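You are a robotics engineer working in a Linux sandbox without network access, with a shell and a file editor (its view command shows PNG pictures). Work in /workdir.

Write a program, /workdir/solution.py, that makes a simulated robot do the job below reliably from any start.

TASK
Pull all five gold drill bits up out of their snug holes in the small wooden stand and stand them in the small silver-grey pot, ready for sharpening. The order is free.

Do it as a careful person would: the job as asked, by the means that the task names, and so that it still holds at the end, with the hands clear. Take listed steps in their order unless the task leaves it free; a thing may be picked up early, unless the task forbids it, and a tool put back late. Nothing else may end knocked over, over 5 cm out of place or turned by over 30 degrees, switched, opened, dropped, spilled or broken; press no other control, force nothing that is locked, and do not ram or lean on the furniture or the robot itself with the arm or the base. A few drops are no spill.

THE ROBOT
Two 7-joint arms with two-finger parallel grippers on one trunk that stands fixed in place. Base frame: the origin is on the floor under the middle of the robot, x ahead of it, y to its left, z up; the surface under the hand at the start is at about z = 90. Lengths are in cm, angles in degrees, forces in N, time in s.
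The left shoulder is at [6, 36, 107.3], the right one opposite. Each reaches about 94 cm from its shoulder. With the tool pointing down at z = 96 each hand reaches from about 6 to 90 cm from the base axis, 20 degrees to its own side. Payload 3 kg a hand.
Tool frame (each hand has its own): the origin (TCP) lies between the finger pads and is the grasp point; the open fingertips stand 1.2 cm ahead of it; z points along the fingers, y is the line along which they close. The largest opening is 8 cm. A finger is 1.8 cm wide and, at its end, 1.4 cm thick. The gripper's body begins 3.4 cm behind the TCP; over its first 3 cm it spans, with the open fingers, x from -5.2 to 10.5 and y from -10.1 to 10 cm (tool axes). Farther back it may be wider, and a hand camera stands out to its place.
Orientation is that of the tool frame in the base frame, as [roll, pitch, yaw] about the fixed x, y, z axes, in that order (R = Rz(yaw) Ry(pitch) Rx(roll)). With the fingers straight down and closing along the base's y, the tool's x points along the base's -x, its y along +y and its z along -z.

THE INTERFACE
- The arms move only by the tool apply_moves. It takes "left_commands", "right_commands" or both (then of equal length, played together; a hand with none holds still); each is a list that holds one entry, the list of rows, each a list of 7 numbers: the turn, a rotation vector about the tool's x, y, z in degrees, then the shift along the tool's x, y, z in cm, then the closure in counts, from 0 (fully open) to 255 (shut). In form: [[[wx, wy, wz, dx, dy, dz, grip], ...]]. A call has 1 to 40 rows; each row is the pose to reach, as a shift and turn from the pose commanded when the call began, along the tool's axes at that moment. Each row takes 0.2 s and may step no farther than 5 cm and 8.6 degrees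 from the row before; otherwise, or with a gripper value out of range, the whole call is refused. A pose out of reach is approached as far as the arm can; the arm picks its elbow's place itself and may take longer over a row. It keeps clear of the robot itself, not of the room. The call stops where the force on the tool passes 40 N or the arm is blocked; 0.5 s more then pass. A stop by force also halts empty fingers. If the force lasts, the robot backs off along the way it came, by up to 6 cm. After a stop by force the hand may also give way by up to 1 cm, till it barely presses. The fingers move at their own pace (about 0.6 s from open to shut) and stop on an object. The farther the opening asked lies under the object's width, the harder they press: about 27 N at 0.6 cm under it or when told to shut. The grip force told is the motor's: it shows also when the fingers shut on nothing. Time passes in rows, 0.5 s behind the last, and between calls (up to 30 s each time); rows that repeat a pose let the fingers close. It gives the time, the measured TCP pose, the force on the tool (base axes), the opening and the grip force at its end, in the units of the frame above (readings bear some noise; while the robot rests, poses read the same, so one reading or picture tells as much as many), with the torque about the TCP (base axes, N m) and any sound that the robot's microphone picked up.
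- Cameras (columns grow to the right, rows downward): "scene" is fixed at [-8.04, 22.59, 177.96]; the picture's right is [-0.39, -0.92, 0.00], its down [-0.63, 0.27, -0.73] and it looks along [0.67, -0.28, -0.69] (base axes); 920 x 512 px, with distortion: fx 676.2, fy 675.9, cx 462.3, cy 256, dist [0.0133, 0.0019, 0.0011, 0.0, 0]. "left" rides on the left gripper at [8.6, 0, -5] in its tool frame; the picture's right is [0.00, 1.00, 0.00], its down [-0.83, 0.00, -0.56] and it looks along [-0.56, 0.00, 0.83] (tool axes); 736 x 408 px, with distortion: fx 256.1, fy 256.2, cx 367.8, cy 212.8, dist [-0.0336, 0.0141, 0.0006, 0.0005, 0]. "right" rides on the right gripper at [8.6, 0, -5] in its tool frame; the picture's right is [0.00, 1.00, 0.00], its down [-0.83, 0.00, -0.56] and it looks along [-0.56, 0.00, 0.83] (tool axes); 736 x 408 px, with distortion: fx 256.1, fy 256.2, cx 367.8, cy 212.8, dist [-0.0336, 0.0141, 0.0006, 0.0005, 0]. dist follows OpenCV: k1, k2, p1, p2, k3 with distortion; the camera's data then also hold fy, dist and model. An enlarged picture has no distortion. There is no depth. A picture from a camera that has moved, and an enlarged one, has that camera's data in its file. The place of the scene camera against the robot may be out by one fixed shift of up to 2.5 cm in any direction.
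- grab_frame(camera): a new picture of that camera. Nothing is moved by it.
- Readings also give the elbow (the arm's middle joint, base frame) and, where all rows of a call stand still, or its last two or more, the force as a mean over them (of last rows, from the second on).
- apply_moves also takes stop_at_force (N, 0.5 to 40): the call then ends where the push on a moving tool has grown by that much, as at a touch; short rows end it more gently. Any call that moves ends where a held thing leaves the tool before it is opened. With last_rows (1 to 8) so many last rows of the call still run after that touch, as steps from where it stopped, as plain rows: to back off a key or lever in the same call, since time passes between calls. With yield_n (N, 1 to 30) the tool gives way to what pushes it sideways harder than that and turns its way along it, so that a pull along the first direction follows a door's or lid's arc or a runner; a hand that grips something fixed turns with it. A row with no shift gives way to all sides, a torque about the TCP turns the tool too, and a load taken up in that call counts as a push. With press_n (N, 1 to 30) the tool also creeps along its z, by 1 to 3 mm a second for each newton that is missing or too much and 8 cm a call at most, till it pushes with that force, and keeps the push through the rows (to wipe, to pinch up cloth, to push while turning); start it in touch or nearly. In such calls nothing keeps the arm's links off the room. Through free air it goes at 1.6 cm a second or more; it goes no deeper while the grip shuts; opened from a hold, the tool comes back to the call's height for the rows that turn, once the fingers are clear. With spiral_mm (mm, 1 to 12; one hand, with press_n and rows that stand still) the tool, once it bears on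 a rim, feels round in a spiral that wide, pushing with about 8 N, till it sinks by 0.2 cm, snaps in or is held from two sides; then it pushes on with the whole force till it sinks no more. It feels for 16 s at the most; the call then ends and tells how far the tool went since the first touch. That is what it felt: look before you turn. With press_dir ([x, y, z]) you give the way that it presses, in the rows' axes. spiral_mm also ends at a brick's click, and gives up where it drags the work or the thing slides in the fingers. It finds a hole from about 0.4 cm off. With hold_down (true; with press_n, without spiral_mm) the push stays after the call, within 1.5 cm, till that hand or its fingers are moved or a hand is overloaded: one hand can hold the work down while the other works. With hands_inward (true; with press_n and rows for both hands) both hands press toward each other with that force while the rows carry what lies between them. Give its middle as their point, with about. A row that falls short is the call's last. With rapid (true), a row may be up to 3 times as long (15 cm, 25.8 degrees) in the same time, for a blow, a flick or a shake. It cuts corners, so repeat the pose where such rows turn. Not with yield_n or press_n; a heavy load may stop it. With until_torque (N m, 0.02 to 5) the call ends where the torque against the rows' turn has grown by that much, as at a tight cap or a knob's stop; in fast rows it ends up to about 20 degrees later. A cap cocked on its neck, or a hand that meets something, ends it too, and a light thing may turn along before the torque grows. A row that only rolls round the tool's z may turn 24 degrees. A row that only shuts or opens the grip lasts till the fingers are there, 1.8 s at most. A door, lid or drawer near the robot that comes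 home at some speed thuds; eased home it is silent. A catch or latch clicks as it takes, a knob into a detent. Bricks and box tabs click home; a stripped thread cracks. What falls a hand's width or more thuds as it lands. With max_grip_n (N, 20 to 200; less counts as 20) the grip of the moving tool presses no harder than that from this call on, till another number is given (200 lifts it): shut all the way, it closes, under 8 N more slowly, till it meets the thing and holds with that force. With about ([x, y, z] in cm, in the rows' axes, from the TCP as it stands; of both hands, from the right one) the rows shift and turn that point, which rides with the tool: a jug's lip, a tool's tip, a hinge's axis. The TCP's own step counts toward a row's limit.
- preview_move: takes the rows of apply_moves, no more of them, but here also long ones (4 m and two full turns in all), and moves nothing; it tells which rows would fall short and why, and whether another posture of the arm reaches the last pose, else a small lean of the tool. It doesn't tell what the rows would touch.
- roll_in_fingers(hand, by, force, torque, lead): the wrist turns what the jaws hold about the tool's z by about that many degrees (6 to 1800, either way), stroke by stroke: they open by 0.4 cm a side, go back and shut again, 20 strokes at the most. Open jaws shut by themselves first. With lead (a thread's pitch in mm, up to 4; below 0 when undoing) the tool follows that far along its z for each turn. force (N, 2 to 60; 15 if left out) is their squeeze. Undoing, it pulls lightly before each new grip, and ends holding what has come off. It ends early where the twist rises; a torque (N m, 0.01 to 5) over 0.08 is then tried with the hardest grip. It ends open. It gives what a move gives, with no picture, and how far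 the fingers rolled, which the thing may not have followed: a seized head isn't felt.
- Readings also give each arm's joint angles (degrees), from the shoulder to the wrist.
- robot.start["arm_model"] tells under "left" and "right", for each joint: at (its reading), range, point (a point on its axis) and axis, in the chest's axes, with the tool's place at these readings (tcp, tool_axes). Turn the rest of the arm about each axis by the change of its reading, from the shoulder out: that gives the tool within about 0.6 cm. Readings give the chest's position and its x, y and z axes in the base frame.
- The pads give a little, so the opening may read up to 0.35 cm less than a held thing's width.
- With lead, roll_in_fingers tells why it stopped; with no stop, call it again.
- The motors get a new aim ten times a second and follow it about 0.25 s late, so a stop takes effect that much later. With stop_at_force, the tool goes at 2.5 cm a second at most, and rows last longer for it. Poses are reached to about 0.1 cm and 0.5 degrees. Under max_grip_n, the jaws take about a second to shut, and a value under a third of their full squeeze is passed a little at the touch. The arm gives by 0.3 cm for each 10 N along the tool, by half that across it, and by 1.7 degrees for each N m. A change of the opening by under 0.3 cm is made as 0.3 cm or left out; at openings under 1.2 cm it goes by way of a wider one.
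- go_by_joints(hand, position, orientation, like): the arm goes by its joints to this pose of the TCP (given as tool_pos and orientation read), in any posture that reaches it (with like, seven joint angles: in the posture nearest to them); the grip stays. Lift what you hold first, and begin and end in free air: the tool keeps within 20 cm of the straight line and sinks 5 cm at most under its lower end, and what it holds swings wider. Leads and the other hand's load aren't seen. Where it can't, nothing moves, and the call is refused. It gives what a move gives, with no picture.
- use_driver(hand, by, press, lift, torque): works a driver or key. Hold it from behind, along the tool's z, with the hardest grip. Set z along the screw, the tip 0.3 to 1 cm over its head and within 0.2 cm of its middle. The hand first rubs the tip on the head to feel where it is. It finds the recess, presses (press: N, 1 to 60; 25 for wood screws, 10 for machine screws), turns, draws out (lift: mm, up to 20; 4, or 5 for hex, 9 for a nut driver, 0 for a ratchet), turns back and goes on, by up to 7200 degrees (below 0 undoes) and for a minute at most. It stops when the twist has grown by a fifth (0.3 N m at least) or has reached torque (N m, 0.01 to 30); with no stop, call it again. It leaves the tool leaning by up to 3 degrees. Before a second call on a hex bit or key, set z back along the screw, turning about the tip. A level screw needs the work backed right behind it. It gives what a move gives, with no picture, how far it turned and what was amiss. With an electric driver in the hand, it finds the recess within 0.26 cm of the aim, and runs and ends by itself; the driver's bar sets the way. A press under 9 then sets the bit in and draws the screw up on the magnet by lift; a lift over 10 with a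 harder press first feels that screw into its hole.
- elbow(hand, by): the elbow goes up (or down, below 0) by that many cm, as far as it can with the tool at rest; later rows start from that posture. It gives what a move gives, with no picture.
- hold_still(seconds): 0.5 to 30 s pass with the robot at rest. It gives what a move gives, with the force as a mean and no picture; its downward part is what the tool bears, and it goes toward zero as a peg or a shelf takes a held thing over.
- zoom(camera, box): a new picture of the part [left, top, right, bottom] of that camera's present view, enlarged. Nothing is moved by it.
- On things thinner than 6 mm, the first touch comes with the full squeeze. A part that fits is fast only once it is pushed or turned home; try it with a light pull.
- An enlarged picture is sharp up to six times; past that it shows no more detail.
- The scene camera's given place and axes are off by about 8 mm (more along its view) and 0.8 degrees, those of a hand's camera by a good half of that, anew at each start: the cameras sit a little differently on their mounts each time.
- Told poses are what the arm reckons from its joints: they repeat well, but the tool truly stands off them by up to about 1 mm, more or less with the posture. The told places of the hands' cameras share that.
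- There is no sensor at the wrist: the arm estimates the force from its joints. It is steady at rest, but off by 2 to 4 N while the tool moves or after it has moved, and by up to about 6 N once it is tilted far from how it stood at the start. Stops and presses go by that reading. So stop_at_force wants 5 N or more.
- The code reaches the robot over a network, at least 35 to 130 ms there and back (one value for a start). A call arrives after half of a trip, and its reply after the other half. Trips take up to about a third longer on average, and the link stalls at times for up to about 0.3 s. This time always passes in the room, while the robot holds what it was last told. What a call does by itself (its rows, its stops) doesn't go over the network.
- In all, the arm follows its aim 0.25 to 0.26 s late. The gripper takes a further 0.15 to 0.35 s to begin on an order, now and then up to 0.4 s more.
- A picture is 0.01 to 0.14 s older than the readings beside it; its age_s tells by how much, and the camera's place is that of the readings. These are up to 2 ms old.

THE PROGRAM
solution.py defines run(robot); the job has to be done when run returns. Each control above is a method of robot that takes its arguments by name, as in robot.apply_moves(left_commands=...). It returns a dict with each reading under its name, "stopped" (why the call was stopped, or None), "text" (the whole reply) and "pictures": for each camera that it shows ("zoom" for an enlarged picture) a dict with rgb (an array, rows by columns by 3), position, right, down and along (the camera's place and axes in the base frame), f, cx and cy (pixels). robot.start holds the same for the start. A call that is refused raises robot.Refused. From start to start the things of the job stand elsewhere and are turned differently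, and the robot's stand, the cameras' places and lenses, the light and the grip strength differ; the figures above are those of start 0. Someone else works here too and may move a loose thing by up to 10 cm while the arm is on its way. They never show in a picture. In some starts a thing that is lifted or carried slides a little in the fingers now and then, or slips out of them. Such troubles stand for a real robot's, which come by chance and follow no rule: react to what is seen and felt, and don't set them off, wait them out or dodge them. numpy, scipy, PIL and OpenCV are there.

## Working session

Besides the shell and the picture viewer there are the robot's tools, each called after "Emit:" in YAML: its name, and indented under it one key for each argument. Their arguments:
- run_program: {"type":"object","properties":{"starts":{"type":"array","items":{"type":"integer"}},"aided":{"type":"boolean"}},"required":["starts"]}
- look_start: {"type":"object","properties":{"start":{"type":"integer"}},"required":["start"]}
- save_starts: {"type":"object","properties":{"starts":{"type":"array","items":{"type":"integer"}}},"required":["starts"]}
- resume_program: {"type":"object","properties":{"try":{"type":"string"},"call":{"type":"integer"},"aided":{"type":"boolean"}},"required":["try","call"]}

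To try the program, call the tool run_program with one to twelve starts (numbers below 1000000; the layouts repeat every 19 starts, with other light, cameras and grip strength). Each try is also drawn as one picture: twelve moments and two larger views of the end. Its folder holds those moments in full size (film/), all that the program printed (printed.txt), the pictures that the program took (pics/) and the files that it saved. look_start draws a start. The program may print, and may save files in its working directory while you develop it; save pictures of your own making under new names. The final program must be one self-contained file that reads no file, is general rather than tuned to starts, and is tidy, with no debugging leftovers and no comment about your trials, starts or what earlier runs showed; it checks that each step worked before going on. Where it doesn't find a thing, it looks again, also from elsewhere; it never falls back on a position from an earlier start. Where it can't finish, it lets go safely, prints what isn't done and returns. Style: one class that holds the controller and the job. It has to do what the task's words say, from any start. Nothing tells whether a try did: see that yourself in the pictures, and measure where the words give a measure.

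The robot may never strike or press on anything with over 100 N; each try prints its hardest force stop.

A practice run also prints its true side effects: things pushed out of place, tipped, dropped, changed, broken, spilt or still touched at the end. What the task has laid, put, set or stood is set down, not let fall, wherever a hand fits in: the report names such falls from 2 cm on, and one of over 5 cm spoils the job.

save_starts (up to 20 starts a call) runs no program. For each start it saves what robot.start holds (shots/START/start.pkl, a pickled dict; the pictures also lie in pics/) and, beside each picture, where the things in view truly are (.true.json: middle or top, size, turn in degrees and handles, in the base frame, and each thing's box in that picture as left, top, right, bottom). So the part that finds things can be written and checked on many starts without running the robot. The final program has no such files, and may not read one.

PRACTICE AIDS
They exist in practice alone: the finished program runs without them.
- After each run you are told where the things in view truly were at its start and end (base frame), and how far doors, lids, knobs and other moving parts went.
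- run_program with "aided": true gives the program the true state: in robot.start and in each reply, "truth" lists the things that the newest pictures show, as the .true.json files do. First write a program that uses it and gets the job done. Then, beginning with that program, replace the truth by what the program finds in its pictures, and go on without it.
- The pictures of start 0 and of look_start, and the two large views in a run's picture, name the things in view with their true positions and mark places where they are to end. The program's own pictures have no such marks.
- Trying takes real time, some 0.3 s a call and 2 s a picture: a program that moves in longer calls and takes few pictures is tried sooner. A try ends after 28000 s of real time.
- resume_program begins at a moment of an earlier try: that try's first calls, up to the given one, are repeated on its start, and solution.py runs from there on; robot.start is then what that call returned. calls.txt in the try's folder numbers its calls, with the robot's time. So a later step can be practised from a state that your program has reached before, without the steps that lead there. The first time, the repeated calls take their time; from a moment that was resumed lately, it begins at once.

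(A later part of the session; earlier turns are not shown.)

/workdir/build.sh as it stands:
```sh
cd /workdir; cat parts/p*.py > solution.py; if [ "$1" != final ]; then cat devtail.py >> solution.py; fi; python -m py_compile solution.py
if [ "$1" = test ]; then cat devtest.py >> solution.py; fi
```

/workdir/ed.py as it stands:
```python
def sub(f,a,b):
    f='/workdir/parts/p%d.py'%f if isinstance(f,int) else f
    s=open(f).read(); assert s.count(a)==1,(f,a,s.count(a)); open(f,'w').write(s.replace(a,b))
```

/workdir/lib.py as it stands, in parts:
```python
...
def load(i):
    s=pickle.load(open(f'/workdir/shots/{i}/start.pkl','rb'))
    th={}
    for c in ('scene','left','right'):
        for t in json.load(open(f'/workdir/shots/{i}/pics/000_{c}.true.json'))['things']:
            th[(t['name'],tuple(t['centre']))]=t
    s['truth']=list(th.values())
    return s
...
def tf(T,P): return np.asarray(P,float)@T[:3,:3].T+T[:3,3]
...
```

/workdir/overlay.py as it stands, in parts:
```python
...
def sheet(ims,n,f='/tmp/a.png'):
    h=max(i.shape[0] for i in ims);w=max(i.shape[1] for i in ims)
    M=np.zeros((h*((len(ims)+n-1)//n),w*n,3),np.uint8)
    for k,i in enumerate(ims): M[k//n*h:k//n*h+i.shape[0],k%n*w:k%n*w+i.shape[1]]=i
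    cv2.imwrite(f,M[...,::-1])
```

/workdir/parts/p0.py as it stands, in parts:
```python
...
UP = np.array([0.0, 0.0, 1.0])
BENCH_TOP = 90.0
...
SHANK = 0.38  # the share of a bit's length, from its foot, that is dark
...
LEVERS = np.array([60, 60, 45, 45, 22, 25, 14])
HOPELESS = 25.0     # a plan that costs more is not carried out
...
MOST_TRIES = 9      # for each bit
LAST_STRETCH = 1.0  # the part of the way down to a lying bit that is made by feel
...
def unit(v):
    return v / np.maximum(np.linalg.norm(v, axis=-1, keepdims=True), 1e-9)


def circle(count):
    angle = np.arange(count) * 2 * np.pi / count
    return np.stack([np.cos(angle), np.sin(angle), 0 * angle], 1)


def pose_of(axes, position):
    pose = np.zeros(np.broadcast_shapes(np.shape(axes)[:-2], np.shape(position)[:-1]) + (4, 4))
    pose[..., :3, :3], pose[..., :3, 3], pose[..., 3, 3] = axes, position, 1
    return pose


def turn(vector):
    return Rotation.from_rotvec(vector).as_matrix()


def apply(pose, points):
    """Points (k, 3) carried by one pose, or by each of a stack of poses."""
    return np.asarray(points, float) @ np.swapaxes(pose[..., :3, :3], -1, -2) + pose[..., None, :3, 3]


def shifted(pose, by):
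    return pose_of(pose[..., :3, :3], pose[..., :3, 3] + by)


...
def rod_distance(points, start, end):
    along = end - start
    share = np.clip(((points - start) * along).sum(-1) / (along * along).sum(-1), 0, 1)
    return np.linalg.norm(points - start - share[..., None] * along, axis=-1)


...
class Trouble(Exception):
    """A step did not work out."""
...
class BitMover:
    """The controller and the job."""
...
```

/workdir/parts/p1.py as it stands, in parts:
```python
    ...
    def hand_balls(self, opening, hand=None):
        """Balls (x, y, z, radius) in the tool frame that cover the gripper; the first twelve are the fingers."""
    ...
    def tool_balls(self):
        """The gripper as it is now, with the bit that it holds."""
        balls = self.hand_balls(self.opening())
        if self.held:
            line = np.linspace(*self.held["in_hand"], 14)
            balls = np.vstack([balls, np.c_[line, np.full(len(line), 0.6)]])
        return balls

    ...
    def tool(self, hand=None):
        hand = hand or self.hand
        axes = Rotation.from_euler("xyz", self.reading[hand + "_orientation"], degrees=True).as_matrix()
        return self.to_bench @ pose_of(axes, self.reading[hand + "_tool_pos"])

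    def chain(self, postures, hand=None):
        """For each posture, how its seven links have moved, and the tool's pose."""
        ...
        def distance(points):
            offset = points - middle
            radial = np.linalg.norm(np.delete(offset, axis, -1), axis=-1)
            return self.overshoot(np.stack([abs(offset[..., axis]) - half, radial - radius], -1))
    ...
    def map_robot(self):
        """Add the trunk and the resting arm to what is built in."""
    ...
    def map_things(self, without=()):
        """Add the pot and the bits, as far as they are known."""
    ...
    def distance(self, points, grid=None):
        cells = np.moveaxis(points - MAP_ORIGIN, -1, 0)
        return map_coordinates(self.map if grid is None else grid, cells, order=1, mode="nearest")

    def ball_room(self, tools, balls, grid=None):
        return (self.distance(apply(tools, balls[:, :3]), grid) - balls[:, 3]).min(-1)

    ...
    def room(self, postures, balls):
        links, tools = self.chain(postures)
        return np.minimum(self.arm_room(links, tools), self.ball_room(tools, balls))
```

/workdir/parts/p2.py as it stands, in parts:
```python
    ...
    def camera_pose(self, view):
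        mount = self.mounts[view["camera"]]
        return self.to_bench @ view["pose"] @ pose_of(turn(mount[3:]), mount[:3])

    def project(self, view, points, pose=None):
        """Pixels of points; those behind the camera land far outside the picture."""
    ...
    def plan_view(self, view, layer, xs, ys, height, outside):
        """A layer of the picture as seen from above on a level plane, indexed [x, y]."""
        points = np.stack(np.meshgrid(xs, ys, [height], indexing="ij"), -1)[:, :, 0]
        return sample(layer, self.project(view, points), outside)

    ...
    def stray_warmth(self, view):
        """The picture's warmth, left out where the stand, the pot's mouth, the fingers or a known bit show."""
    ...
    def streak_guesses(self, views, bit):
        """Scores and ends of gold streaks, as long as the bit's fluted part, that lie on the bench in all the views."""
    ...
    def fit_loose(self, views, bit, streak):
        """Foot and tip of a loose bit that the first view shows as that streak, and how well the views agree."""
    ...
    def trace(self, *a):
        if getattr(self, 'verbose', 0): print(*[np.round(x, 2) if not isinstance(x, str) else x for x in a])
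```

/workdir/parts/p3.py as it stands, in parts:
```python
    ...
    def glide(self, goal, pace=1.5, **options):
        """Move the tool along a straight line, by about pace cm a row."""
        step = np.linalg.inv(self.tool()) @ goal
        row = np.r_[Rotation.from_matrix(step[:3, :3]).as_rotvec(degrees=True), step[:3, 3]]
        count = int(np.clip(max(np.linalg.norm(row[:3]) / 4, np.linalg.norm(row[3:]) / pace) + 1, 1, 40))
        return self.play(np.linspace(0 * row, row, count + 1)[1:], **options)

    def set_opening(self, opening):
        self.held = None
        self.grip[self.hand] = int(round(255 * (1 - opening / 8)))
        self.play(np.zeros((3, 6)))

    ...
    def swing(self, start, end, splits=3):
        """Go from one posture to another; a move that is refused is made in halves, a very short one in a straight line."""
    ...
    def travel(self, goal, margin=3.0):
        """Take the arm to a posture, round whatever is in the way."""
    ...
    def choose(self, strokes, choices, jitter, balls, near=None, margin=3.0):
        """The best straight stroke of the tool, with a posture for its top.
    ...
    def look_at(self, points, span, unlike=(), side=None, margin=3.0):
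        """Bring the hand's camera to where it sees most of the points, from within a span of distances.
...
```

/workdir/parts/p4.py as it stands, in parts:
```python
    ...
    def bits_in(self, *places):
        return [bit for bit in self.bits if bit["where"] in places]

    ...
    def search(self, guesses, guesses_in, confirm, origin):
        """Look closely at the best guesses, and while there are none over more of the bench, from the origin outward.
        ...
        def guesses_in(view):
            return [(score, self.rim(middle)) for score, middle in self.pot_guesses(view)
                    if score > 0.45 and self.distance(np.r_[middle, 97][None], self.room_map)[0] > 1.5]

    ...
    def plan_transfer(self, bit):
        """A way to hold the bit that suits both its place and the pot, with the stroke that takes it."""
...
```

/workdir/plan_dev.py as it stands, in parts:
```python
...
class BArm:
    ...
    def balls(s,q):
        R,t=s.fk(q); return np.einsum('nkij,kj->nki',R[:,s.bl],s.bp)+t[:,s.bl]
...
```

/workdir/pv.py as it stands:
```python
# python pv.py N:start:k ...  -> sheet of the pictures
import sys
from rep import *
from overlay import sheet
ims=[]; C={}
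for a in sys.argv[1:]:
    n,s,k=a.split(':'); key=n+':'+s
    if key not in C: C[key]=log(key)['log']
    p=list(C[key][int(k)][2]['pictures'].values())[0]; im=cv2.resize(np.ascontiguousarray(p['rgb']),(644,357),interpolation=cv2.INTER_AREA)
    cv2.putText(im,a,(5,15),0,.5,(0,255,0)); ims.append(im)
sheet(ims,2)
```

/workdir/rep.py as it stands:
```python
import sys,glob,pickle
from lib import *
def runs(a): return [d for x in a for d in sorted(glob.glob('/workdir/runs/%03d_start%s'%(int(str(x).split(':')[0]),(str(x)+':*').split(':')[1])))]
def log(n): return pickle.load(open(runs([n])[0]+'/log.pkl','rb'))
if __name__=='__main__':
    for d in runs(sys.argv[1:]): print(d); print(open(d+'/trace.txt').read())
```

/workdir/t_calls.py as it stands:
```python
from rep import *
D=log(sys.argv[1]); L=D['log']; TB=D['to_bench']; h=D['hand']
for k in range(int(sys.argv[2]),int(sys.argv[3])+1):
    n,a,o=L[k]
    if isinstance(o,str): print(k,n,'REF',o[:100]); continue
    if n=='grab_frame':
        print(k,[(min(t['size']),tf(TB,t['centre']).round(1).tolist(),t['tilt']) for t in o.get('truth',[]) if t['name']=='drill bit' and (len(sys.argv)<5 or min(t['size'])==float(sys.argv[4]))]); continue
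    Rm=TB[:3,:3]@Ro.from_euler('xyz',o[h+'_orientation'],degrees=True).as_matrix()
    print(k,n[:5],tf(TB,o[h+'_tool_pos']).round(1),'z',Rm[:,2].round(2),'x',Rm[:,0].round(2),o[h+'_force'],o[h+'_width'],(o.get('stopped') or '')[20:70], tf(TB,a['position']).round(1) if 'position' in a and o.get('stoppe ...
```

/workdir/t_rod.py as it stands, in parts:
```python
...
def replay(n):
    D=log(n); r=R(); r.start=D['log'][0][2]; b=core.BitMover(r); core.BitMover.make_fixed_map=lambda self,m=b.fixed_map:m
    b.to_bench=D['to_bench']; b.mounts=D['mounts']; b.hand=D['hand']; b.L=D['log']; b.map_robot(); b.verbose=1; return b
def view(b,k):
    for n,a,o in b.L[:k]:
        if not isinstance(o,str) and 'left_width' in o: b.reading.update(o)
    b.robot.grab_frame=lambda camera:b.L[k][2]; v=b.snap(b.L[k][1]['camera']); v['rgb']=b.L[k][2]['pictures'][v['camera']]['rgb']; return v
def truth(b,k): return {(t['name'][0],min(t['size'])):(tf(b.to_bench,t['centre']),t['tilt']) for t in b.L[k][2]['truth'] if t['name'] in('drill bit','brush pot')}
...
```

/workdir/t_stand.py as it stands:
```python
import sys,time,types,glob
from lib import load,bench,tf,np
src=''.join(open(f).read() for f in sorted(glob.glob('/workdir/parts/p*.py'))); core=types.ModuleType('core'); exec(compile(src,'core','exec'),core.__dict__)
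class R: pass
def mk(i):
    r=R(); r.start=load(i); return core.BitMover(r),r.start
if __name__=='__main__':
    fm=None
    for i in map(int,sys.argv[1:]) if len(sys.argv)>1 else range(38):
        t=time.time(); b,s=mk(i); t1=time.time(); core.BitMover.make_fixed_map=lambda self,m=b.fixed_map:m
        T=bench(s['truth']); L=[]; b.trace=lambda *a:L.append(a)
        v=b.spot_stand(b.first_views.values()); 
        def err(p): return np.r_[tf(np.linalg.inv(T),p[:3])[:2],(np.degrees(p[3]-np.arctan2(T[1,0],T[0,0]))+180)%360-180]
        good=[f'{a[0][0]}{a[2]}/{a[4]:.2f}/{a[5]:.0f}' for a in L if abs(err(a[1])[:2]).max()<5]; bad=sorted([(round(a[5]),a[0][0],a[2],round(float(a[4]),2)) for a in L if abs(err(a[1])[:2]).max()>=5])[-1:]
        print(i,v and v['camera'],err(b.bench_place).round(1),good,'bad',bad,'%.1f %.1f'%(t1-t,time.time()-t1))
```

```bash
cd /workdir && for s in 43 44; do python rep.py 25:$s | grep -E "loose|FORCED DROP|grip|aside" | cut -c1-150; python rep.py 25:$s | grep -A6 loose | grep " plan" | tail -4 | cut -c1-120; done; python rep.py 24:53 | grep loose | tail -1;  cat t_pick.py
```

```text
21 37 grip 1.0 0.6 [-0.4 -0.8  3.1] [ -0.08   6.02 100.51]
46 80 grip 1.0 0.7 [-1.2 -0.5  2.9] [  0.06   3.   100.96]
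66 119 grip 1.0 0.81 [-0.7  0.3  3.9] [  0.02  -0.04 101.73]
69 124 FORCED DROP at [ -3.25  -2.28 111.11]
82 142 loose [ -3.   -30.58  93.42  -3.01 -18.68  93.37] [-0.08  0.36  0.53] [-0.17  0.65  0.48] [0.27]
91 157 loose [ -3.04 -27.34  91.63  -3.41 -39.12  90.  ] [0.49 0.72 0.85] [0.59 0.57 0.4 ] [0.26]
99 168 loose [ 1.78 -1.87 96.56  1.83  8.95 91.61] [-0.03  0.63  0.69] [0.32 0.09 0.05] [0.32]
114 189 loose [-43.21  -8.94  91.44 -42.77   2.95  91.35] [0.04 0.06 0.44] [ 0.1   0.01 -0.03] [0.11]
120 197 loose [ -3.13  -0.16  90.78  -1.49 -11.92  91.52] [-0.07 -0.05  0.85] [0.5  0.06 0.64] [0.32]
132 218 loose [ -2.61 -28.08  92.01  -3.68 -39.76  90.  ] [0.47 0.62 0.77] [ 0.65  0.61 -0.2 ] [0.26]
145 239 loose [ -2.06 -25.27  93.73  -4.39 -13.62  93.01] [-0.01  0.06  0.21] [-0.19  0.43  0.52] [0.16]
152 250 loose [ -2.58 -21.85  92.87  -2.62 -33.74  92.63] [0.33 0.6  0.69] [0.29 0.67 0.58] [0.5]
165 314 grip 1.0 0.91 [-0.6 -0.8  4.2] [ -0.    -2.94 102.57]
200 371 grip 1.0 0.99 [-0.2 -1.6  2.1] [  0.01  -6.09 103.45]
160 304 plan [-0.  -0.  11.8] 0.68 1.75 [-1.61  0.63  0.12 -0.17 -1.31 -0.89]
20 40 grip 1.0 0.48 [-1.2 -1.5  3. ] [  0.03   5.98 100.52]
45 81 grip 1.0 0.68 [-1.9 -1.1  1.4] [  0.02   2.9  101.02]
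63 116 grip 1.0 0.8 [-0.2 -0.7  1.3] [ -0.    -0.02 101.76]
65 121 FORCED DROP at [ -7.61  -0.12 114.03]
76 138 loose [-11.02  -0.83  90.35  -3.29   8.22  90.46] [0.71 0.88 0.89] [0.75 0.88 0.  ] [0.9]
81 156 grip 1.0 0.62 [-2.1 -0.9  1.1] [-4.93  6.27 91.36]
91 172 loose [-10.76  -0.67  90.98  -7.81  10.85  90.4 ] [0.36 0.86 0.87] [0.46 0.57 0.13] [0.72]
103 228 grip 1.0 0.9 [-0.2 -0.5  2.6] [ -0.01  -2.95 102.68]
133 279 grip 1.0 1.0 [-0.9 -1.1  1.5] [  0.04  -5.98 103.39]
76 138 plan [9.3  0.   0.88] 24.56 9.76 [-1.27 -1.83 -0.87  3.39 -2.81  3.85]
98 217 plan [-0.  -0.  11.8] 0.74 0.73 [-0.83 -1.24  0.42 -0.11  2.01 -2.53]
109 205 loose [-26.47  10.73  90.4  -31.28  11.93 101.21] [0.12 0.44 0.83] [0.8  0.94 0.76] [0.68]
from t_rod import *
from rep import runs
import re
for d in runs(sys.argv[1:]):
    m=re.search(r'(\d+)_start(\d+)',d); n=f'{int(m[1])}:{m[2]}'; b=replay(n); print(n)
    for line in open(d+'/trace.txt'):
        w=line.split()
        if len(w)>2 and w[2] in('loose','FORCED','grip','back','slid'):
            k=int(w[0]); print(' ',re.sub(' +',' ',line.strip())[:150])
            if w[2]=='loose':
                for t in b.L[k][2]['truth']:
                    c=tf(b.to_bench,t['centre'])
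                    if t['name']=='drill bit' and (c[2]<95 or (abs(c[0])>1 and c[0]>-9)): print('      true',c.round(1),t['tilt'],min(t['size']))
```

```bash
cd /workdir && python t_calls.py 25:43 70 100 0.8 | grep -v "go_by\|apply"; python pv.py 25:43:74 25:43:99 25:43:152 25:44:91
```

```text
74 [(0.8, [-3.3, -2.0, 96.0], 0)]
77 [(0.8, [-3.3, -2.0, 96.0], 0)]
79 [(0.8, [-3.3, -2.0, 96.0], 0)]
82 [(0.8, [-3.3, -2.0, 96.0], 0)]
85 [(0.8, [-3.3, -2.0, 96.0], 0)]
88 [(0.8, [-3.3, -2.0, 96.0], 0)]
91 [(0.8, [-3.3, -2.0, 96.0], 0)]
94 [(0.8, [-3.3, -2.0, 96.0], 0)]
96 [(0.8, [-3.3, -2.0, 96.0], 0)]
99 [(0.8, [-3.3, -2.0, 96.0], 0)]
```

View /tmp/a.png

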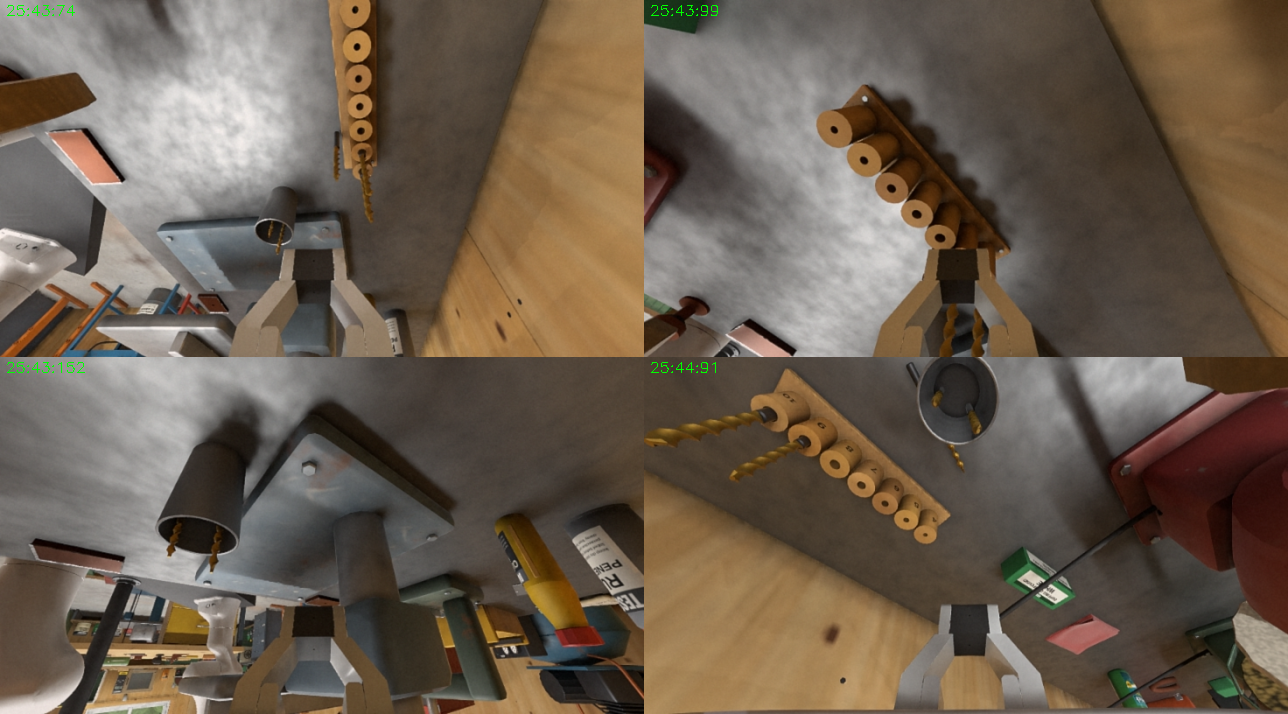

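```bash
cd /workdir && cat > t_st.py <<'EOF'
from t_rod import *
b=replay(sys.argv[1]); dd=float(sys.argv[2]); ims=[]
for k in map(int,sys.argv[3:]):
    v=view(b,k); T={}
    for j in range(k+1):
        if b.L[j][0] in('grab_frame','start'): T.update(truth(b,j))
    b.pot=[p[:2] for kk,(p,_) in T.items() if kk[0]=='b'][0]; b.bits=[]
    for kk,(p,tl) in T.items():
        if kk[0]=='d' and kk[1]!=dd: b.bits.append(dict(ends=p+np.outer([-.5,.5],[0,0,5.5+8*kk[1]]),where='x'))
    G=b.streak_guesses([v],dict(length=5.5+8*dd)); print(k,T['d',dd],b.camera_pose(v)[:3,3],[(round(float(s),2),e.mean(0)[:2].round(0).tolist()) for s,e in G])
    w=b.stray_warmth(v); im=np.uint8(np.nan_to_num(w)/.6*255)[...,None].repeat(3,2); im[np.isnan(w)]=(0,0,120)
    for s,e in G: p=np.int32(b.project(v,e)); cv2.line(im,tuple(p[0]),tuple(p[1]),(0,255,0),1)
    ims.append(cv2.resize(im,(644,357),interpolation=cv2.INTER_AREA))
sheet(ims,2)
EOF
python t_st.py 25:43 0.8 74 77 85 94
```

```text
74 (array([-3.3, -2. , 96. ]), 0) [ -1.68  11.6  121.14] [(0.41, [-4.0, -7.0]), (0.22, [-4.0, -27.0]), (0.13, [4.0, 8.0])]
77 (array([-3.3, -2. , 96. ]), 0) [ -9.87   0.71 114.11] [(0.11, [-3.0, -21.0])]
85 (array([-3.3, -2. , 96. ]), 0) [  9.36 -18.64 110.74] [(0.16, [-4.0, -38.0]), (0.11, [-11.0, -14.0])]
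94 (array([-3.3, -2. , 96. ]), 0) [  0.29   2.53 108.98] [(0.12, [-1.0, 31.0]), (0.11, [4.0, 8.0]), (0.11, [4.0, -0.0])]
```

View /tmp/a.png

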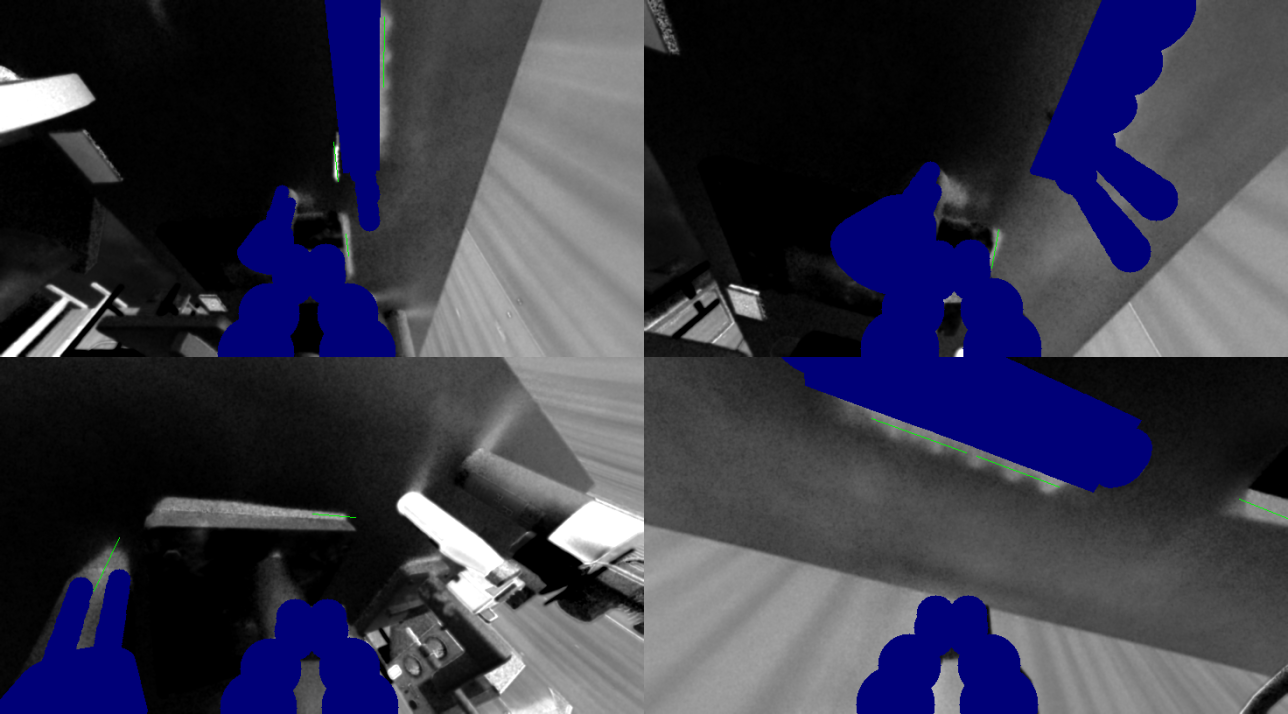

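```bash
cd /workdir && cat > t_loose3.py <<'EOF'
from rep import *
import re
rows=[]
for d in runs(sys.argv[1:]):
    D=pickle.load(open(d+'/log.pkl','rb'))
    for line in open(d+'/trace.txt'):
        w=line.split()
        if len(w)>2 and w[2]=='loose':
            k=int(w[0]); g=[np.array(x.split(),float) for x in re.findall(r'\[([^\]]*)\]',line)]; e=g[0].reshape(2,3); T={}
            for j in range(k+1):
                if D['log'][j][0]=='grab_frame':
                    for t in D['log'][j][2].get('truth',[]):
                        if t['name']=='drill bit': T[min(t['size'])]=(tf(D['to_bench'],t['centre']),t['tilt'])
            c,tl=min(T.values(),key=lambda x:np.linalg.norm(x[0]-e.mean(0)))
            rows.append((float(g[-1][0]),float(g[1][-2]),d.split('/')[-1],k,round(float(np.linalg.norm(c-e.mean(0))),1),tl,e.mean(0).round(0)))
for r in sorted(rows,key=lambda r:r[0]):
    if r[0]>.3 and r[0]<.9: print(*r)
print(len(rows),sum(r[0]>=.9 for r in rows),max(r[4] for r in rows if r[0]>=.9))
EOF
python t_loose3.py 20 21 22 23 24 25
```

```text
0.31 0.6 025_start48 115 24.6 0 [ -3. -30.  93.]
0.32 -0.03 021_start19 88 31.5 0 [-45.   3.  95.]
0.32 0.63 025_start43 99 7.4 0 [ 2.  4. 94.]
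0.32 -0.05 025_start43 120 6.4 0 [-2. -6. 91.]
0.33 0.1 020_start26 388 23.3 0 [ -1. -29.  98.]
0.34 0.57 020_start26 379 18.9 0 [ -4. -24.  93.]
0.34 0.25 025_start45 111 43.3 0 [-22.  43.  91.]
0.35 0.51 020_start26 54 31.1 90 [-2. 36. 94.]
0.36 -0.02 020_start28 284 3.0 76 [-20.  -9.  94.]
0.37 -0.01 021_start24 61 44.6 85 [-48.  17.  98.]
0.38 0.43 022_start42 36 20.3 90 [-3. 35. 94.]
0.43 0.14 020_start26 361 4.2 0 [-5. -6. 95.]
0.5 0.6 025_start43 152 17.3 0 [ -3. -28.  93.]
0.55 0.62 021_start19 95 0.9 85 [-6.  7. 91.]
0.64 0.62 021_start26 51 0.2 63 [-5.  5. 93.]
0.68 0.44 024_start53 109 0.3 26 [-29.  11.  96.]
0.71 0.62 021_start19 67 0.2 64 [-4.  7. 93.]
0.72 0.64 021_start26 111 1.1 86 [-8. -4. 91.]
0.72 0.86 025_start44 91 0.3 90 [-9.  5. 91.]
0.73 0.63 021_start19 51 0.1 64 [-4.  8. 93.]
0.74 0.57 025_start48 122 0.1 65 [-4.  4. 93.]
0.75 0.66 020_start26 235 0.4 90 [-13.   7.  90.]
0.78 0.69 020_start26 289 0.3 90 [-13.   7.  90.]
0.79 0.72 020_start26 272 0.5 90 [-13.   7.  91.]
0.79 0.71 020_start26 326 0.3 90 [-13.   7.  90.]
0.79 0.72 020_start26 343 0.5 90 [-13.   7.  90.]
0.79 0.74 021_start24 68 0.7 85 [-7.  3. 91.]
0.8 0.72 020_start26 253 0.4 90 [-13.   7.  91.]
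0.8 0.72 020_start26 309 0.3 90 [-13.   7.  90.]
0.8 0.68 020_start26 400 0.3 90 [-13.   7.  90.]
0.83 0.88 020_start19 148 0.2 90 [-5.  4. 90.]
0.83 0.84 021_start19 190 0.2 90 [-11.   1.  90.]
0.84 0.87 020_start19 217 0.1 90 [-5.  4. 90.]
0.84 0.74 020_start28 296 0.2 90 [-12.   7.  90.]
0.88 0.91 020_start19 179 0.1 90 [-5.  4. 90.]
0.89 0.83 024_start55 81 0.6 86 [-8. -0. 91.]
94 47 0.6
```

```bash
cd /workdir && python - <<'EOF'
from rep import *
import re
for d in runs(['21','22','24','25']):
    best=None; on=False
    for line in open(d+'/trace.txt'):
        w=line.split()
        if len(w)<3: continue
        if w[2]=='loose': on=True; P=[]
        if on and w[2]=='plan':
            m=re.search(r'plan \[([^\]]*)\] (\S+) (\S+)',line); P.append((float(m[2]),float(m[3]),m[1].split()[0]))
        if on and w[2]=='grip':
            on=False
            if P: print(d[-11:],w[0],w[3:5],min(P,key=lambda p:p[0]+min(p[1],15)),'min grasp',min(p[0] for p in P))
EOF
```

```text
021_start19 56 ['0.0', '2.0'] (4.23, 7.56, '-6.16') min grasp 4.23
021_start19 74 ['1.0', '0.63'] (3.5, 3.5, '-9.37') min grasp 3.5
021_start19 100 ['1.0', '0.56'] (24.36, 100.2, '2.98') min grasp 24.36
021_start19 123 ['1.0', '0.55'] (3.23, 12.13, '-6.9') min grasp 2.35
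021_start19 196 ['1.0', '0.74'] (3.04, 264.52, '1.2') min grasp 3.04
021_start19 220 ['1.0', '0.74'] (3.38, 12.34, '-8.48') min grasp 1.17
021_start24 74 ['1.0', '0.54'] (1.73, 8.28, '-6.86') min grasp 1.52
021_start26 57 ['1.0', '0.53'] (7.76, 1.18, '-9.35') min grasp 2.82
021_start26 117 ['1.0', '0.74'] (3.66, 4.82, '-11.05') min grasp 1.57
021_start28 62 ['1.0', '0.55'] (2.18, 3.18, '-9.8') min grasp 2.07
021_start28 127 ['1.0', '0.73'] (2.24, 54.04, '-3.') min grasp 2.24
021_start28 151 ['1.0', '0.73'] (2.03, 289.95, '1.2') min grasp 2.03
021_start28 172 ['1.0', '0.73'] (1.94, 77.54, '-1.2') min grasp 1.94
021_start28 192 ['1.0', '0.73'] (1.92, 258.49, '1.2') min grasp 1.92
021_start28 214 ['1.0', '0.73'] (2.03, 69.04, '-1.2') min grasp 2.03
021_start28 236 ['1.0', '0.73'] (2.86, 12.14, '-8.5') min grasp 2.17
022_start42 50 ['1.0', '0.47'] (1.96, 5.31, '-8.56') min grasp 1.96
022_start51 112 ['1.0', '0.71'] (2.06, 159.21, '3.5') min grasp 2.06
024_start41 93 ['1.0', '0.63'] (2.63, 8.82, '-5.8') min grasp 2.05
024_start52 97 ['1.0', '0.61'] (3.13, 4.83, '-10.09') min grasp 3.13
024_start53 122 ['1.0', '0.9'] (1.43, 9.88, '-0.') min grasp 0.85
024_start55 87 ['1.0', '0.65'] (2.19, 19.89, '5.77') min grasp 2.19
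024_start55 110 ['1.0', '0.62'] (3.35, 1.76, '-10.6') min grasp 3.35
025_start43 165 ['1.0', '0.91'] (0.68, 1.75, '-0.') min grasp 0.68
025_start44 81 ['1.0', '0.62'] (24.56, 9.76, '9.3') min grasp 24.56
025_start44 103 ['1.0', '0.9'] (0.74, 0.73, '-0.') min grasp 0.74
025_start45 146 ['1.0', '0.89'] (0.59, 3.04, '-8.34') min grasp 0.32
025_start46 116 ['1.0', '0.63'] (2.58, 3.75, '-10.1') min grasp 2.58
025_start47 87 ['1.0', '0.65'] (1.96, 285.18, '1.2') min grasp 1.96
025_start47 108 ['1.0', '0.65'] (2.81, 2.91, '-10.6') min grasp 2.68
025_start48 128 ['1.0', '0.65'] (2.98, 2.43, '-9.5') min grasp 2.98
025_start48 169 ['0.0', '2.21'] (17.54, 41.77, '-1.2') min grasp 17.54
025_start48 189 ['0.0', '2.21'] (21.34, 69.76, '1.2') min grasp 21.34
025_start48 204 ['0.0', '2.21'] (18.97, 258.44, '1.2') min grasp 18.97
025_start48 226 ['0.0', '2.21'] (19.74, 67.93, '1.2') min grasp 19.74
```

```bash
cd /workdir && cp -r parts parts_old3 && cat > e5.py <<'EOF'
from ed import sub
sub(0, '''REGRIP = 15.0 ''', '''CRAMPED = 10.0      # a lying bit that costs more to take is first pushed clear
REGRIP = 15.0 ''')
sub(0, '''MOST_TRIES = 9      # for each bit
''', '''MOST_TRIES = 12     # for each bit
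TIGHT = 1.2         # with less room than this the hand moves slowly and by feel
''')
sub(3, '''        """Take the arm to a posture, round whatever is in the way."""''', '''        """Take the arm to a posture, round whatever is in the way, and by feel where the hand has little room."""''')
sub(3, '''            postures = np.linspace(start, end, int(abs((end - start) * LEVERS).max() / 40) + 2)
            for pair in zip(postures, postures[1:]):
                self.swing(*pair)
                self.trail.append(pair[1])
''', '''            postures = np.linspace(start, end, int(abs((end - start) * LEVERS).max()) + 2)
            tools = self.chain(postures)[1]
            tight = self.ball_room(tools, self.tool_balls()) < TIGHT
            for slow, run in groupby(range(len(postures) - 1), lambda k: tight[k:k + 2].any()):
                steps = list(run)
                for piece in np.array_split(steps, len(steps) // (6 if slow else 41) + 1):
                    if not slow:
                        self.swing(postures[piece[0]], postures[piece[-1] + 1])
                    elif self.glide(tools[piece[-1] + 1], stop_at_force=12):
                        raise Trouble("the hand touched something on its way")
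                    self.trail.append(postures[piece[-1] + 1])
''')
sub(0, "from itertools import product", "from itertools import groupby, product")
sub(4, '''        def confirm(streak):
            views = [self.look_at(streak, (17, 25))]
            guesses = [guess for _, guess in self.streak_guesses(views, bit) if cdist(guess, streak).min() < 9]
            if not guesses:
                return False
            rays = self.camera_pose(views[0])[:3, 3] - guesses[0]
            marks = np.vstack([guesses[0] + height * rays / rays[:, 2:] for height in (0, 0, 4, 8)])
            for _ in range(2):
                views.append(self.look_at(marks, (16, 24), views))
            ends, match = self.fit_loose(views, bit, guesses[0])
            if match > 0.42:
                bit.update(where="bench", ends=ends)
            return match > 0.42

        place = bit["last_seen"]
''', '''        def guesses_in(view):
            sighted[:] = [(score, streak, view) for score, streak in self.streak_guesses(view, bit)
                          if score > 0.08 + 0.004 * np.linalg.norm(streak.mean(0)[:2] - place[:2])]
            return [guess[:2] for guess in sighted]

        def confirm(rough):
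            closer = self.look_at(rough, (17, 25))
            guesses = [(streak, closer) for _, streak in self.streak_guesses(closer, bit) if cdist(streak, rough).min() < 9]
            guesses += [(streak, view) for score, streak, view in sighted if streak is rough and score > 0.25]
            for streak, view in guesses[:1] + guesses[1:][-1:]:
                views = [view]
                rays = self.camera_pose(view)[:3, 3] - streak
                marks = np.vstack([streak + height * rays / rays[:, 2:] for height in (0, 0, 4, 8)])
                for _ in range(2):
                    views.append(self.look_at(marks, (16, 24), views))
                ends, match = self.fit_loose(views, bit, streak)
                if match > 0.52:
                    bit.update(where="bench", ends=ends)
                    return True
            return False

        sighted, place = [], bit["last_seen"]
''')
sub(4, '''lambda view: self.streak_guesses([view], bit), confirm''', '''guesses_in, confirm''')
sub(2, '''    def streak_guesses(self, views, bit):
        """Scores and ends of gold streaks, as long as the bit's fluted part, that lie on the bench in all the views."""
        cell, half = 0.25, (1 - SHANK) * bit["length"] / 2
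        xs, ys = np.arange(-55, 21, cell), np.arange(-38, 55, cell)
        x, y = np.mgrid[-5:5.01:cell, -5:5.01:cell]
        ways = circle(36)[:18]

        def contrast(plan, way):
            along, across = x * way[0] + y * way[1], y * way[0] - x * way[1]
            bands = [np.float32((abs(along) < half) & (abs(across - k) < 0.25)) for k in (0, -1.1, 1.1)]
            layers = np.nan_to_num(plan), np.float32(np.isfinite(plan))
            sums''', '''    def streak_guesses(self, view, bit):
        """Scores and ends of gold streaks on the bench that are as long as the bit's fluted part."""
        cell, half = 0.25, (1 - SHANK) * bit["length"] / 2
        xs, ys = np.arange(-55, 21, cell), np.arange(-38, 48, cell)
        x, y = np.mgrid[-5:5.01:cell, -5:5.01:cell]
        ways = circle(36)[:18]
        plan = self.plan_view(view, self.stray_warmth(view), xs, ys, BENCH_TOP + 0.4, np.nan)
        layers = np.nan_to_num(plan), np.float32(np.isfinite(plan))

        def contrast(way):
            along, across = x * way[0] + y * way[1], y * way[0] - x * way[1]
            bands = [np.float32((abs(along) < half) & (abs(across - k) < 0.25)) for k in (0, -1.1, 1.1)]
            sums''')
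sub(2, '''        plans = [self.plan_view(view, self.stray_warmth(view), xs, ys, BENCH_TOP + 0.4, np.nan) for view in views]
        scores = [np.min([contrast(plan, way) for plan in plans], 0) for way in ways]
''', '''        scores = [contrast(way) for way in ways]
''')
sub(4, '''        """A way to hold the bit that suits both its place and the pot, with the stroke that takes it."""
        least, best = np.inf, None
''', '''        """A way to hold the bit that suits both its place and the pot, with the stroke that takes it, if there is one."""
        least, best, lying = np.inf, None, bit["where"] == "bench"
''')
sub(4, '''            if grasp["cost"] > HOPELESS or least''', '''            if grasp["cost"] > (CRAMPED if lying else HOPELESS) or least''')
sub(4, '''                grasp = again if again["cost"] < HOPELESS else grasp
            elif bit["where"] == "stand":
''', '''                grasp = again if again["cost"] < grasp["cost"] + 3 else grasp
            elif not lying:
''')
sub(4, '''REGRIP if bit["where"] == "bench" else np.inf)''', '''REGRIP if lying else np.inf)''')
sub(4, '''        if not best:
            raise Trouble("the hand finds no room to take a bit to the pot")
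        return best
''', '''        return best

    def plan_push(self, bit, stretch):
        """A stroke down beside a cramped bit from where the shut fingers can push it that far toward free room.

        The free parameters are the place along the bit, the heading of the push, and the hand's roll and lean.
        """
        (foot, tip), balls = bit["ends"], self.hand_balls(0)
        line = np.linspace(foot, tip, 6) * [1, 1, 0] + BENCH_TOP * UP

        def strokes(choices):
            ways = turn(choices[:, 1:2] * UP)[:, :, 0]
            axes = turn(np.c_[choices[:, 3:], 0 * ways[:, 0]]) @ turn(choices[:, 2:3] * UP) @ np.diag([-1, 1, -1])
            ends = pose_of(axes, line[0] + np.clip(choices[:, :1], 0.1, 0.9) * (line[-1] - line[0]) - 2.8 * ways)
            lowest = (apply(ends, balls[:, :3])[..., 2] - balls[:, 3]).min(1, keepdims=True)
            ends = shifted(ends, (BENCH_TOP + LAST_STRETCH - lowest) * UP)
            cost = 10 * (ways @ unit(tip - foot)) ** 2 + 2 * np.linalg.norm(choices[:, 3:], axis=1)
            for share in np.linspace(0, 1, 5):
                cost += 20 * np.maximum(0.8 - self.ball_room(shifted(ends, share * stretch * ways), balls), 0)
                moved = line + (1 + share * (stretch - 2.5)) * ways[:, None]
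                cost += 4 * np.maximum(1.1 - self.distance(moved + 2 * UP).min(1), 0)
            return shifted(ends, 7.5 * UP), ends, cost + np.maximum(10 - self.distance(moved + 10 * UP), 0).mean(1)

        choices = self.random.uniform([0, -np.pi, -np.pi, -0.6, -0.6], [1, np.pi, np.pi, 0.6, 0.6], (4000, 5))
        self.map_things(without=[bit])
        plan = self.choose(strokes, choices, np.array([0.1, 0.15, 0.2, 0.1, 0.1]), balls)
        self.map_things()
        return plan, stretch * turn(plan["choice"][1] * UP)[:, 0]
''')
sub(4, '''    def take(self, bit):
        """Grip the bit near its tip and lift it straight up."""
        in_hand, plan = self.plan_transfer(bit)
        lying = bit["where"] == "bench"
        end = shifted(plan["end"], -(LAST_STRETCH + 0.2) * UP * lying)
        self.set_opening(bit["diameter"] + 1.3)
        self.travel(plan["posture"])
        if not self.glide(plan["end"], stop_at_force=10) and lying:
            self.glide(end, 0.2, stop_at_force=7)
        arrived = np.linalg.norm((self.tool() - end)[:3, 3]) < 0.8
        if arrived:
''', '''    def descend(self, plan, to_bench):
        """Go down a planned stroke, and if asked on to the bench by feel. Returns whether the hand got there."""
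        end = shifted(plan["end"], -(LAST_STRETCH + 0.2) * UP * to_bench)
        self.travel(plan["posture"])
        if not self.glide(plan["end"], stop_at_force=10) and to_bench:
            self.glide(end, 0.2, stop_at_force=7)
        return np.linalg.norm((self.tool() - end)[:3, 3]) < 0.8

    def push_clear(self, bit):
        """Push a bit along the bench, away from whatever keeps the hand from taking it."""
        plan, push = self.plan_push(bit, 8.0)
        self.trace("push", plan["cost"], plan["choice"], push)
        if plan["cost"] > HOPELESS:
            return
        self.set_opening(0)
        if self.descend(plan, True):
            self.glide(shifted(self.tool(), 0.2 * UP))
            self.glide(shifted(self.tool(), push), 0.4, stop_at_force=10)
            self.glide(shifted(self.tool(), 0.5 * UP - 0.1 * push))
        bit.update(where="lost", last_seen=bit["ends"].mean(0) + 0.7 * push)
        self.glide(shifted(self.tool(), 3 * UP), stop_at_force=10)

    def take(self, bit):
        """Grip the bit near its tip and lift it straight up."""
        lying, transfer = bit["where"] == "bench", self.plan_transfer(bit)
        if not transfer:
            if lying:
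                self.push_clear(bit)
            raise Trouble("the hand found no room to take a bit to the pot")
        in_hand, plan = transfer
        self.set_opening(bit["diameter"] + 1.3)
        arrived = self.descend(plan, lying)
        if arrived:
''')
sub(4, '''        self.travel(plan["posture"])
        self.glide(plan["end"], stop_at_force=10)
        self.glide(shifted(plan["end"], -(LAST_STRETCH + 0.2) * UP), 0.2, stop_at_force=7)
        self.let_go''', '''        self.descend(plan, True)
        self.let_go''')
sub(4, '''        bits = self.bits_in("hand") + self.bits_in("lost", "bench") + self.bits_in("stand")
        return [bit for bit in bits if bit["tries"] < MOST_TRIES]
''', '''        """The bits that are still to be moved, in order; one that stays on the bench waits till the stand is empty."""
        bits = self.bits_in("hand") + self.bits_in("lost", "bench") + self.bits_in("stand")
        return sorted((bit for bit in bits if bit["tries"] < MOST_TRIES), key=lambda bit: bit["where"] == "bench" and bit["tries"] > 5)
''')
EOF
python e5.py && sh build.sh test && cat > t_push.py <<'EOF'
from t_rod import *
for n,k,dd,ends in (('25:44',91,.8,[-10.76,-0.67,90.98,-7.81,10.85,90.4]),('25:48',162,.9,[-26.76,-9.2,90.47,-16.5,-16.69,90.43]),('24:53',109,.8,[-26.47,10.73,90.4,-31.28,11.93,101.21]),('25:43',74,.8,[-3.3,-2,90,-3.3,-2,101.9]),('25:43',74,.8,[-3,-4,90.4,-3,7.9,90.4]),('25:43',74,.8,[-4.5,-8,90.4,-4.5,3.9,90.4])):
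    b=replay(n); b.verbose=0; v=view(b,k); T={}
    for j in range(k+1):
        if b.L[j][0] in('grab_frame','start'): T.update(truth(b,j))
    b.pot=[p[:2] for kk,(p,_) in T.items() if kk[0]=='b'][0]; b.bits=[]
    for kk,(p,tl) in T.items():
        if kk[0]=='d' and kk[1]!=dd: b.bits.append(dict(diameter=kk[1],ends=p+np.outer([-.5,.5],[0,0,5.5+8*kk[1]]),where='stand' if abs(p[0])<.5 else 'pot'))
    bit=dict(diameter=dd,length=5.5+8*dd,ends=np.reshape(ends,(2,3)).astype(float),where='bench',failed_holds=[]); b.bits.append(bit); b.map_robot()
    t=time.time(); tr=b.plan_transfer(bit); t1=time.time(); p,push=b.plan_push(bit,8.0)
    print(n,b.pot,tr and (tr[0][0],round(tr[1]['cost'],1)),'push',round(p['cost'],1),p['choice'],p['end'][:3,3],push,'%.1f %.1f'%(t1-t,time.time()-t1))
EOF
python t_push.py
```

```text
25:44 [-12.85   4.04] None push 11.3 [ 0.95 -0.68 -2.84 -0.3   0.08] [-10.28  11.46  92.52] [ 6.22 -5.03  0.  ] 5.1 1.1
25:48 [-44.71 -17.96] None push 2.4 [ 0.07  0.97 -1.23 -0.15 -0.13] [-27.32 -12.26  92.41] [4.53 6.6  0.  ] 5.0 0.9
24:53 [-33.46  12.84] None push 214.3 [ 0.03  0.24  1.72 -0.55  0.89] [-29.67  10.18  97.53] [7.77 1.92 0.  ] 2.6 1.0
25:43 [-14.03 -13.19] (array([ 0. ,  0. , 10.6]), np.float64(0.5)) push 48.9 [ 0.34  1.61 -2.83 -0.33 -0.53] [-3.19 -4.8  92.95] [-0.3   7.99  0.  ] 1.4 1.1
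25:43 [-14.03 -13.19] None push 10.5 [ 0.79  2.41  0.68 -0.93 -0.51] [-0.92  3.52 97.95] [-5.95  5.34  0.  ] 5.6 1.2
25:43 [-14.03 -13.19] None push 8.3 [-0.04  2.52 -2.7  -0.82 -0.48] [-2.22 -8.43 97.01] [-6.52  4.64  0.  ] 5.5 1.4
```

```bash
cd /workdir && cat > e6.py <<'EOF'
from ed import sub
sub(4, '''            ends = pose_of(axes, line[0] + np.clip(choices[:, :1], 0.1, 0.9) * (line[-1] - line[0]) - 2.8 * ways)
            lowest = (apply(ends, balls[:, :3])[..., 2] - balls[:, 3]).min(1, keepdims=True)
            ends = shifted(ends, (BENCH_TOP + LAST_STRETCH - lowest) * UP)
            cost = 10 * (ways @ unit(tip - foot)) ** 2 + 2 * np.linalg.norm(choices[:, 3:], axis=1)
''', '''            starts = line[0] + np.clip(choices[:, :1], 0.08, 0.92) * (line[-1] - line[0]) - 3 * ways
            ends = pose_of(axes, starts - 1.2 * axes[:, :, 2])
            lowest = (apply(ends, balls[:12, :3])[..., 2] - balls[:12, 3]).min(1, keepdims=True)
            ends = shifted(ends, (BENCH_TOP + LAST_STRETCH - lowest) * UP)
            cost = 4 * abs(ways @ unit(tip - foot)) + 2 * np.linalg.norm(choices[:, 3:], axis=1)
            cost += 30 * np.maximum(2 - rod_distance(starts, line[0], line[-1] + 1e-3), 0)
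''')
EOF
python e6.py && sh build.sh test && python t_push.py
```

```text
25:44 [-12.85   4.04] None push 11.1 [ 1.02 -0.76 -2.69 -0.3   0.12] [-10.09  12.34  92.51] [ 5.82 -5.49  0.  ] 5.2 1.1
25:48 [-44.71 -17.96] None push 2.3 [ 0.    0.95 -1.48 -0.09  0.12] [-27.53 -12.14  92.41] [4.63 6.53 0.  ] 5.1 1.1
24:53 [-33.46  12.84] None push 223.2 [ 0.14 -0.54 -1.6   0.62  0.41] [-29.25  11.77  92.63] [ 6.85 -4.14  0.  ] 3.1 1.1
25:43 [-14.03 -13.19] (array([ 0. ,  0. , 10.6]), np.float64(0.5)) push 8.3 [-0.36  1.56  0.29 -0.33 -0.51] [-3.9  -4.63 92.64] [0.06 8.   0.  ] 1.2 1.3
25:43 [-14.03 -13.19] None push 46.2 [ 0.07  1.7  -0.03 -0.13 -0.49] [-3.17 -5.88 92.47] [-1.06  7.93  0.  ] 5.8 0.9
25:43 [-14.03 -13.19] None push 11.7 [ 1.01 -1.72 -0.12  0.02 -0.22] [-4.32  5.89 92.39] [-1.18 -7.91  0.  ] 5.1 1.2
```

```bash
cd /workdir && cat >> devtest.py <<'EOF'
_MOVES = ()
_pt = BitMover.plan_transfer
def _pt2(s, bit):
    if _PUSH and bit["where"] == "bench" and "pushed" not in bit:
        bit["pushed"] = True; return None
    return _pt(s, bit)
BitMover.plan_transfer = _pt2
_PUSH = True
EOF
sh build.sh test
```

```text
(no output)
```

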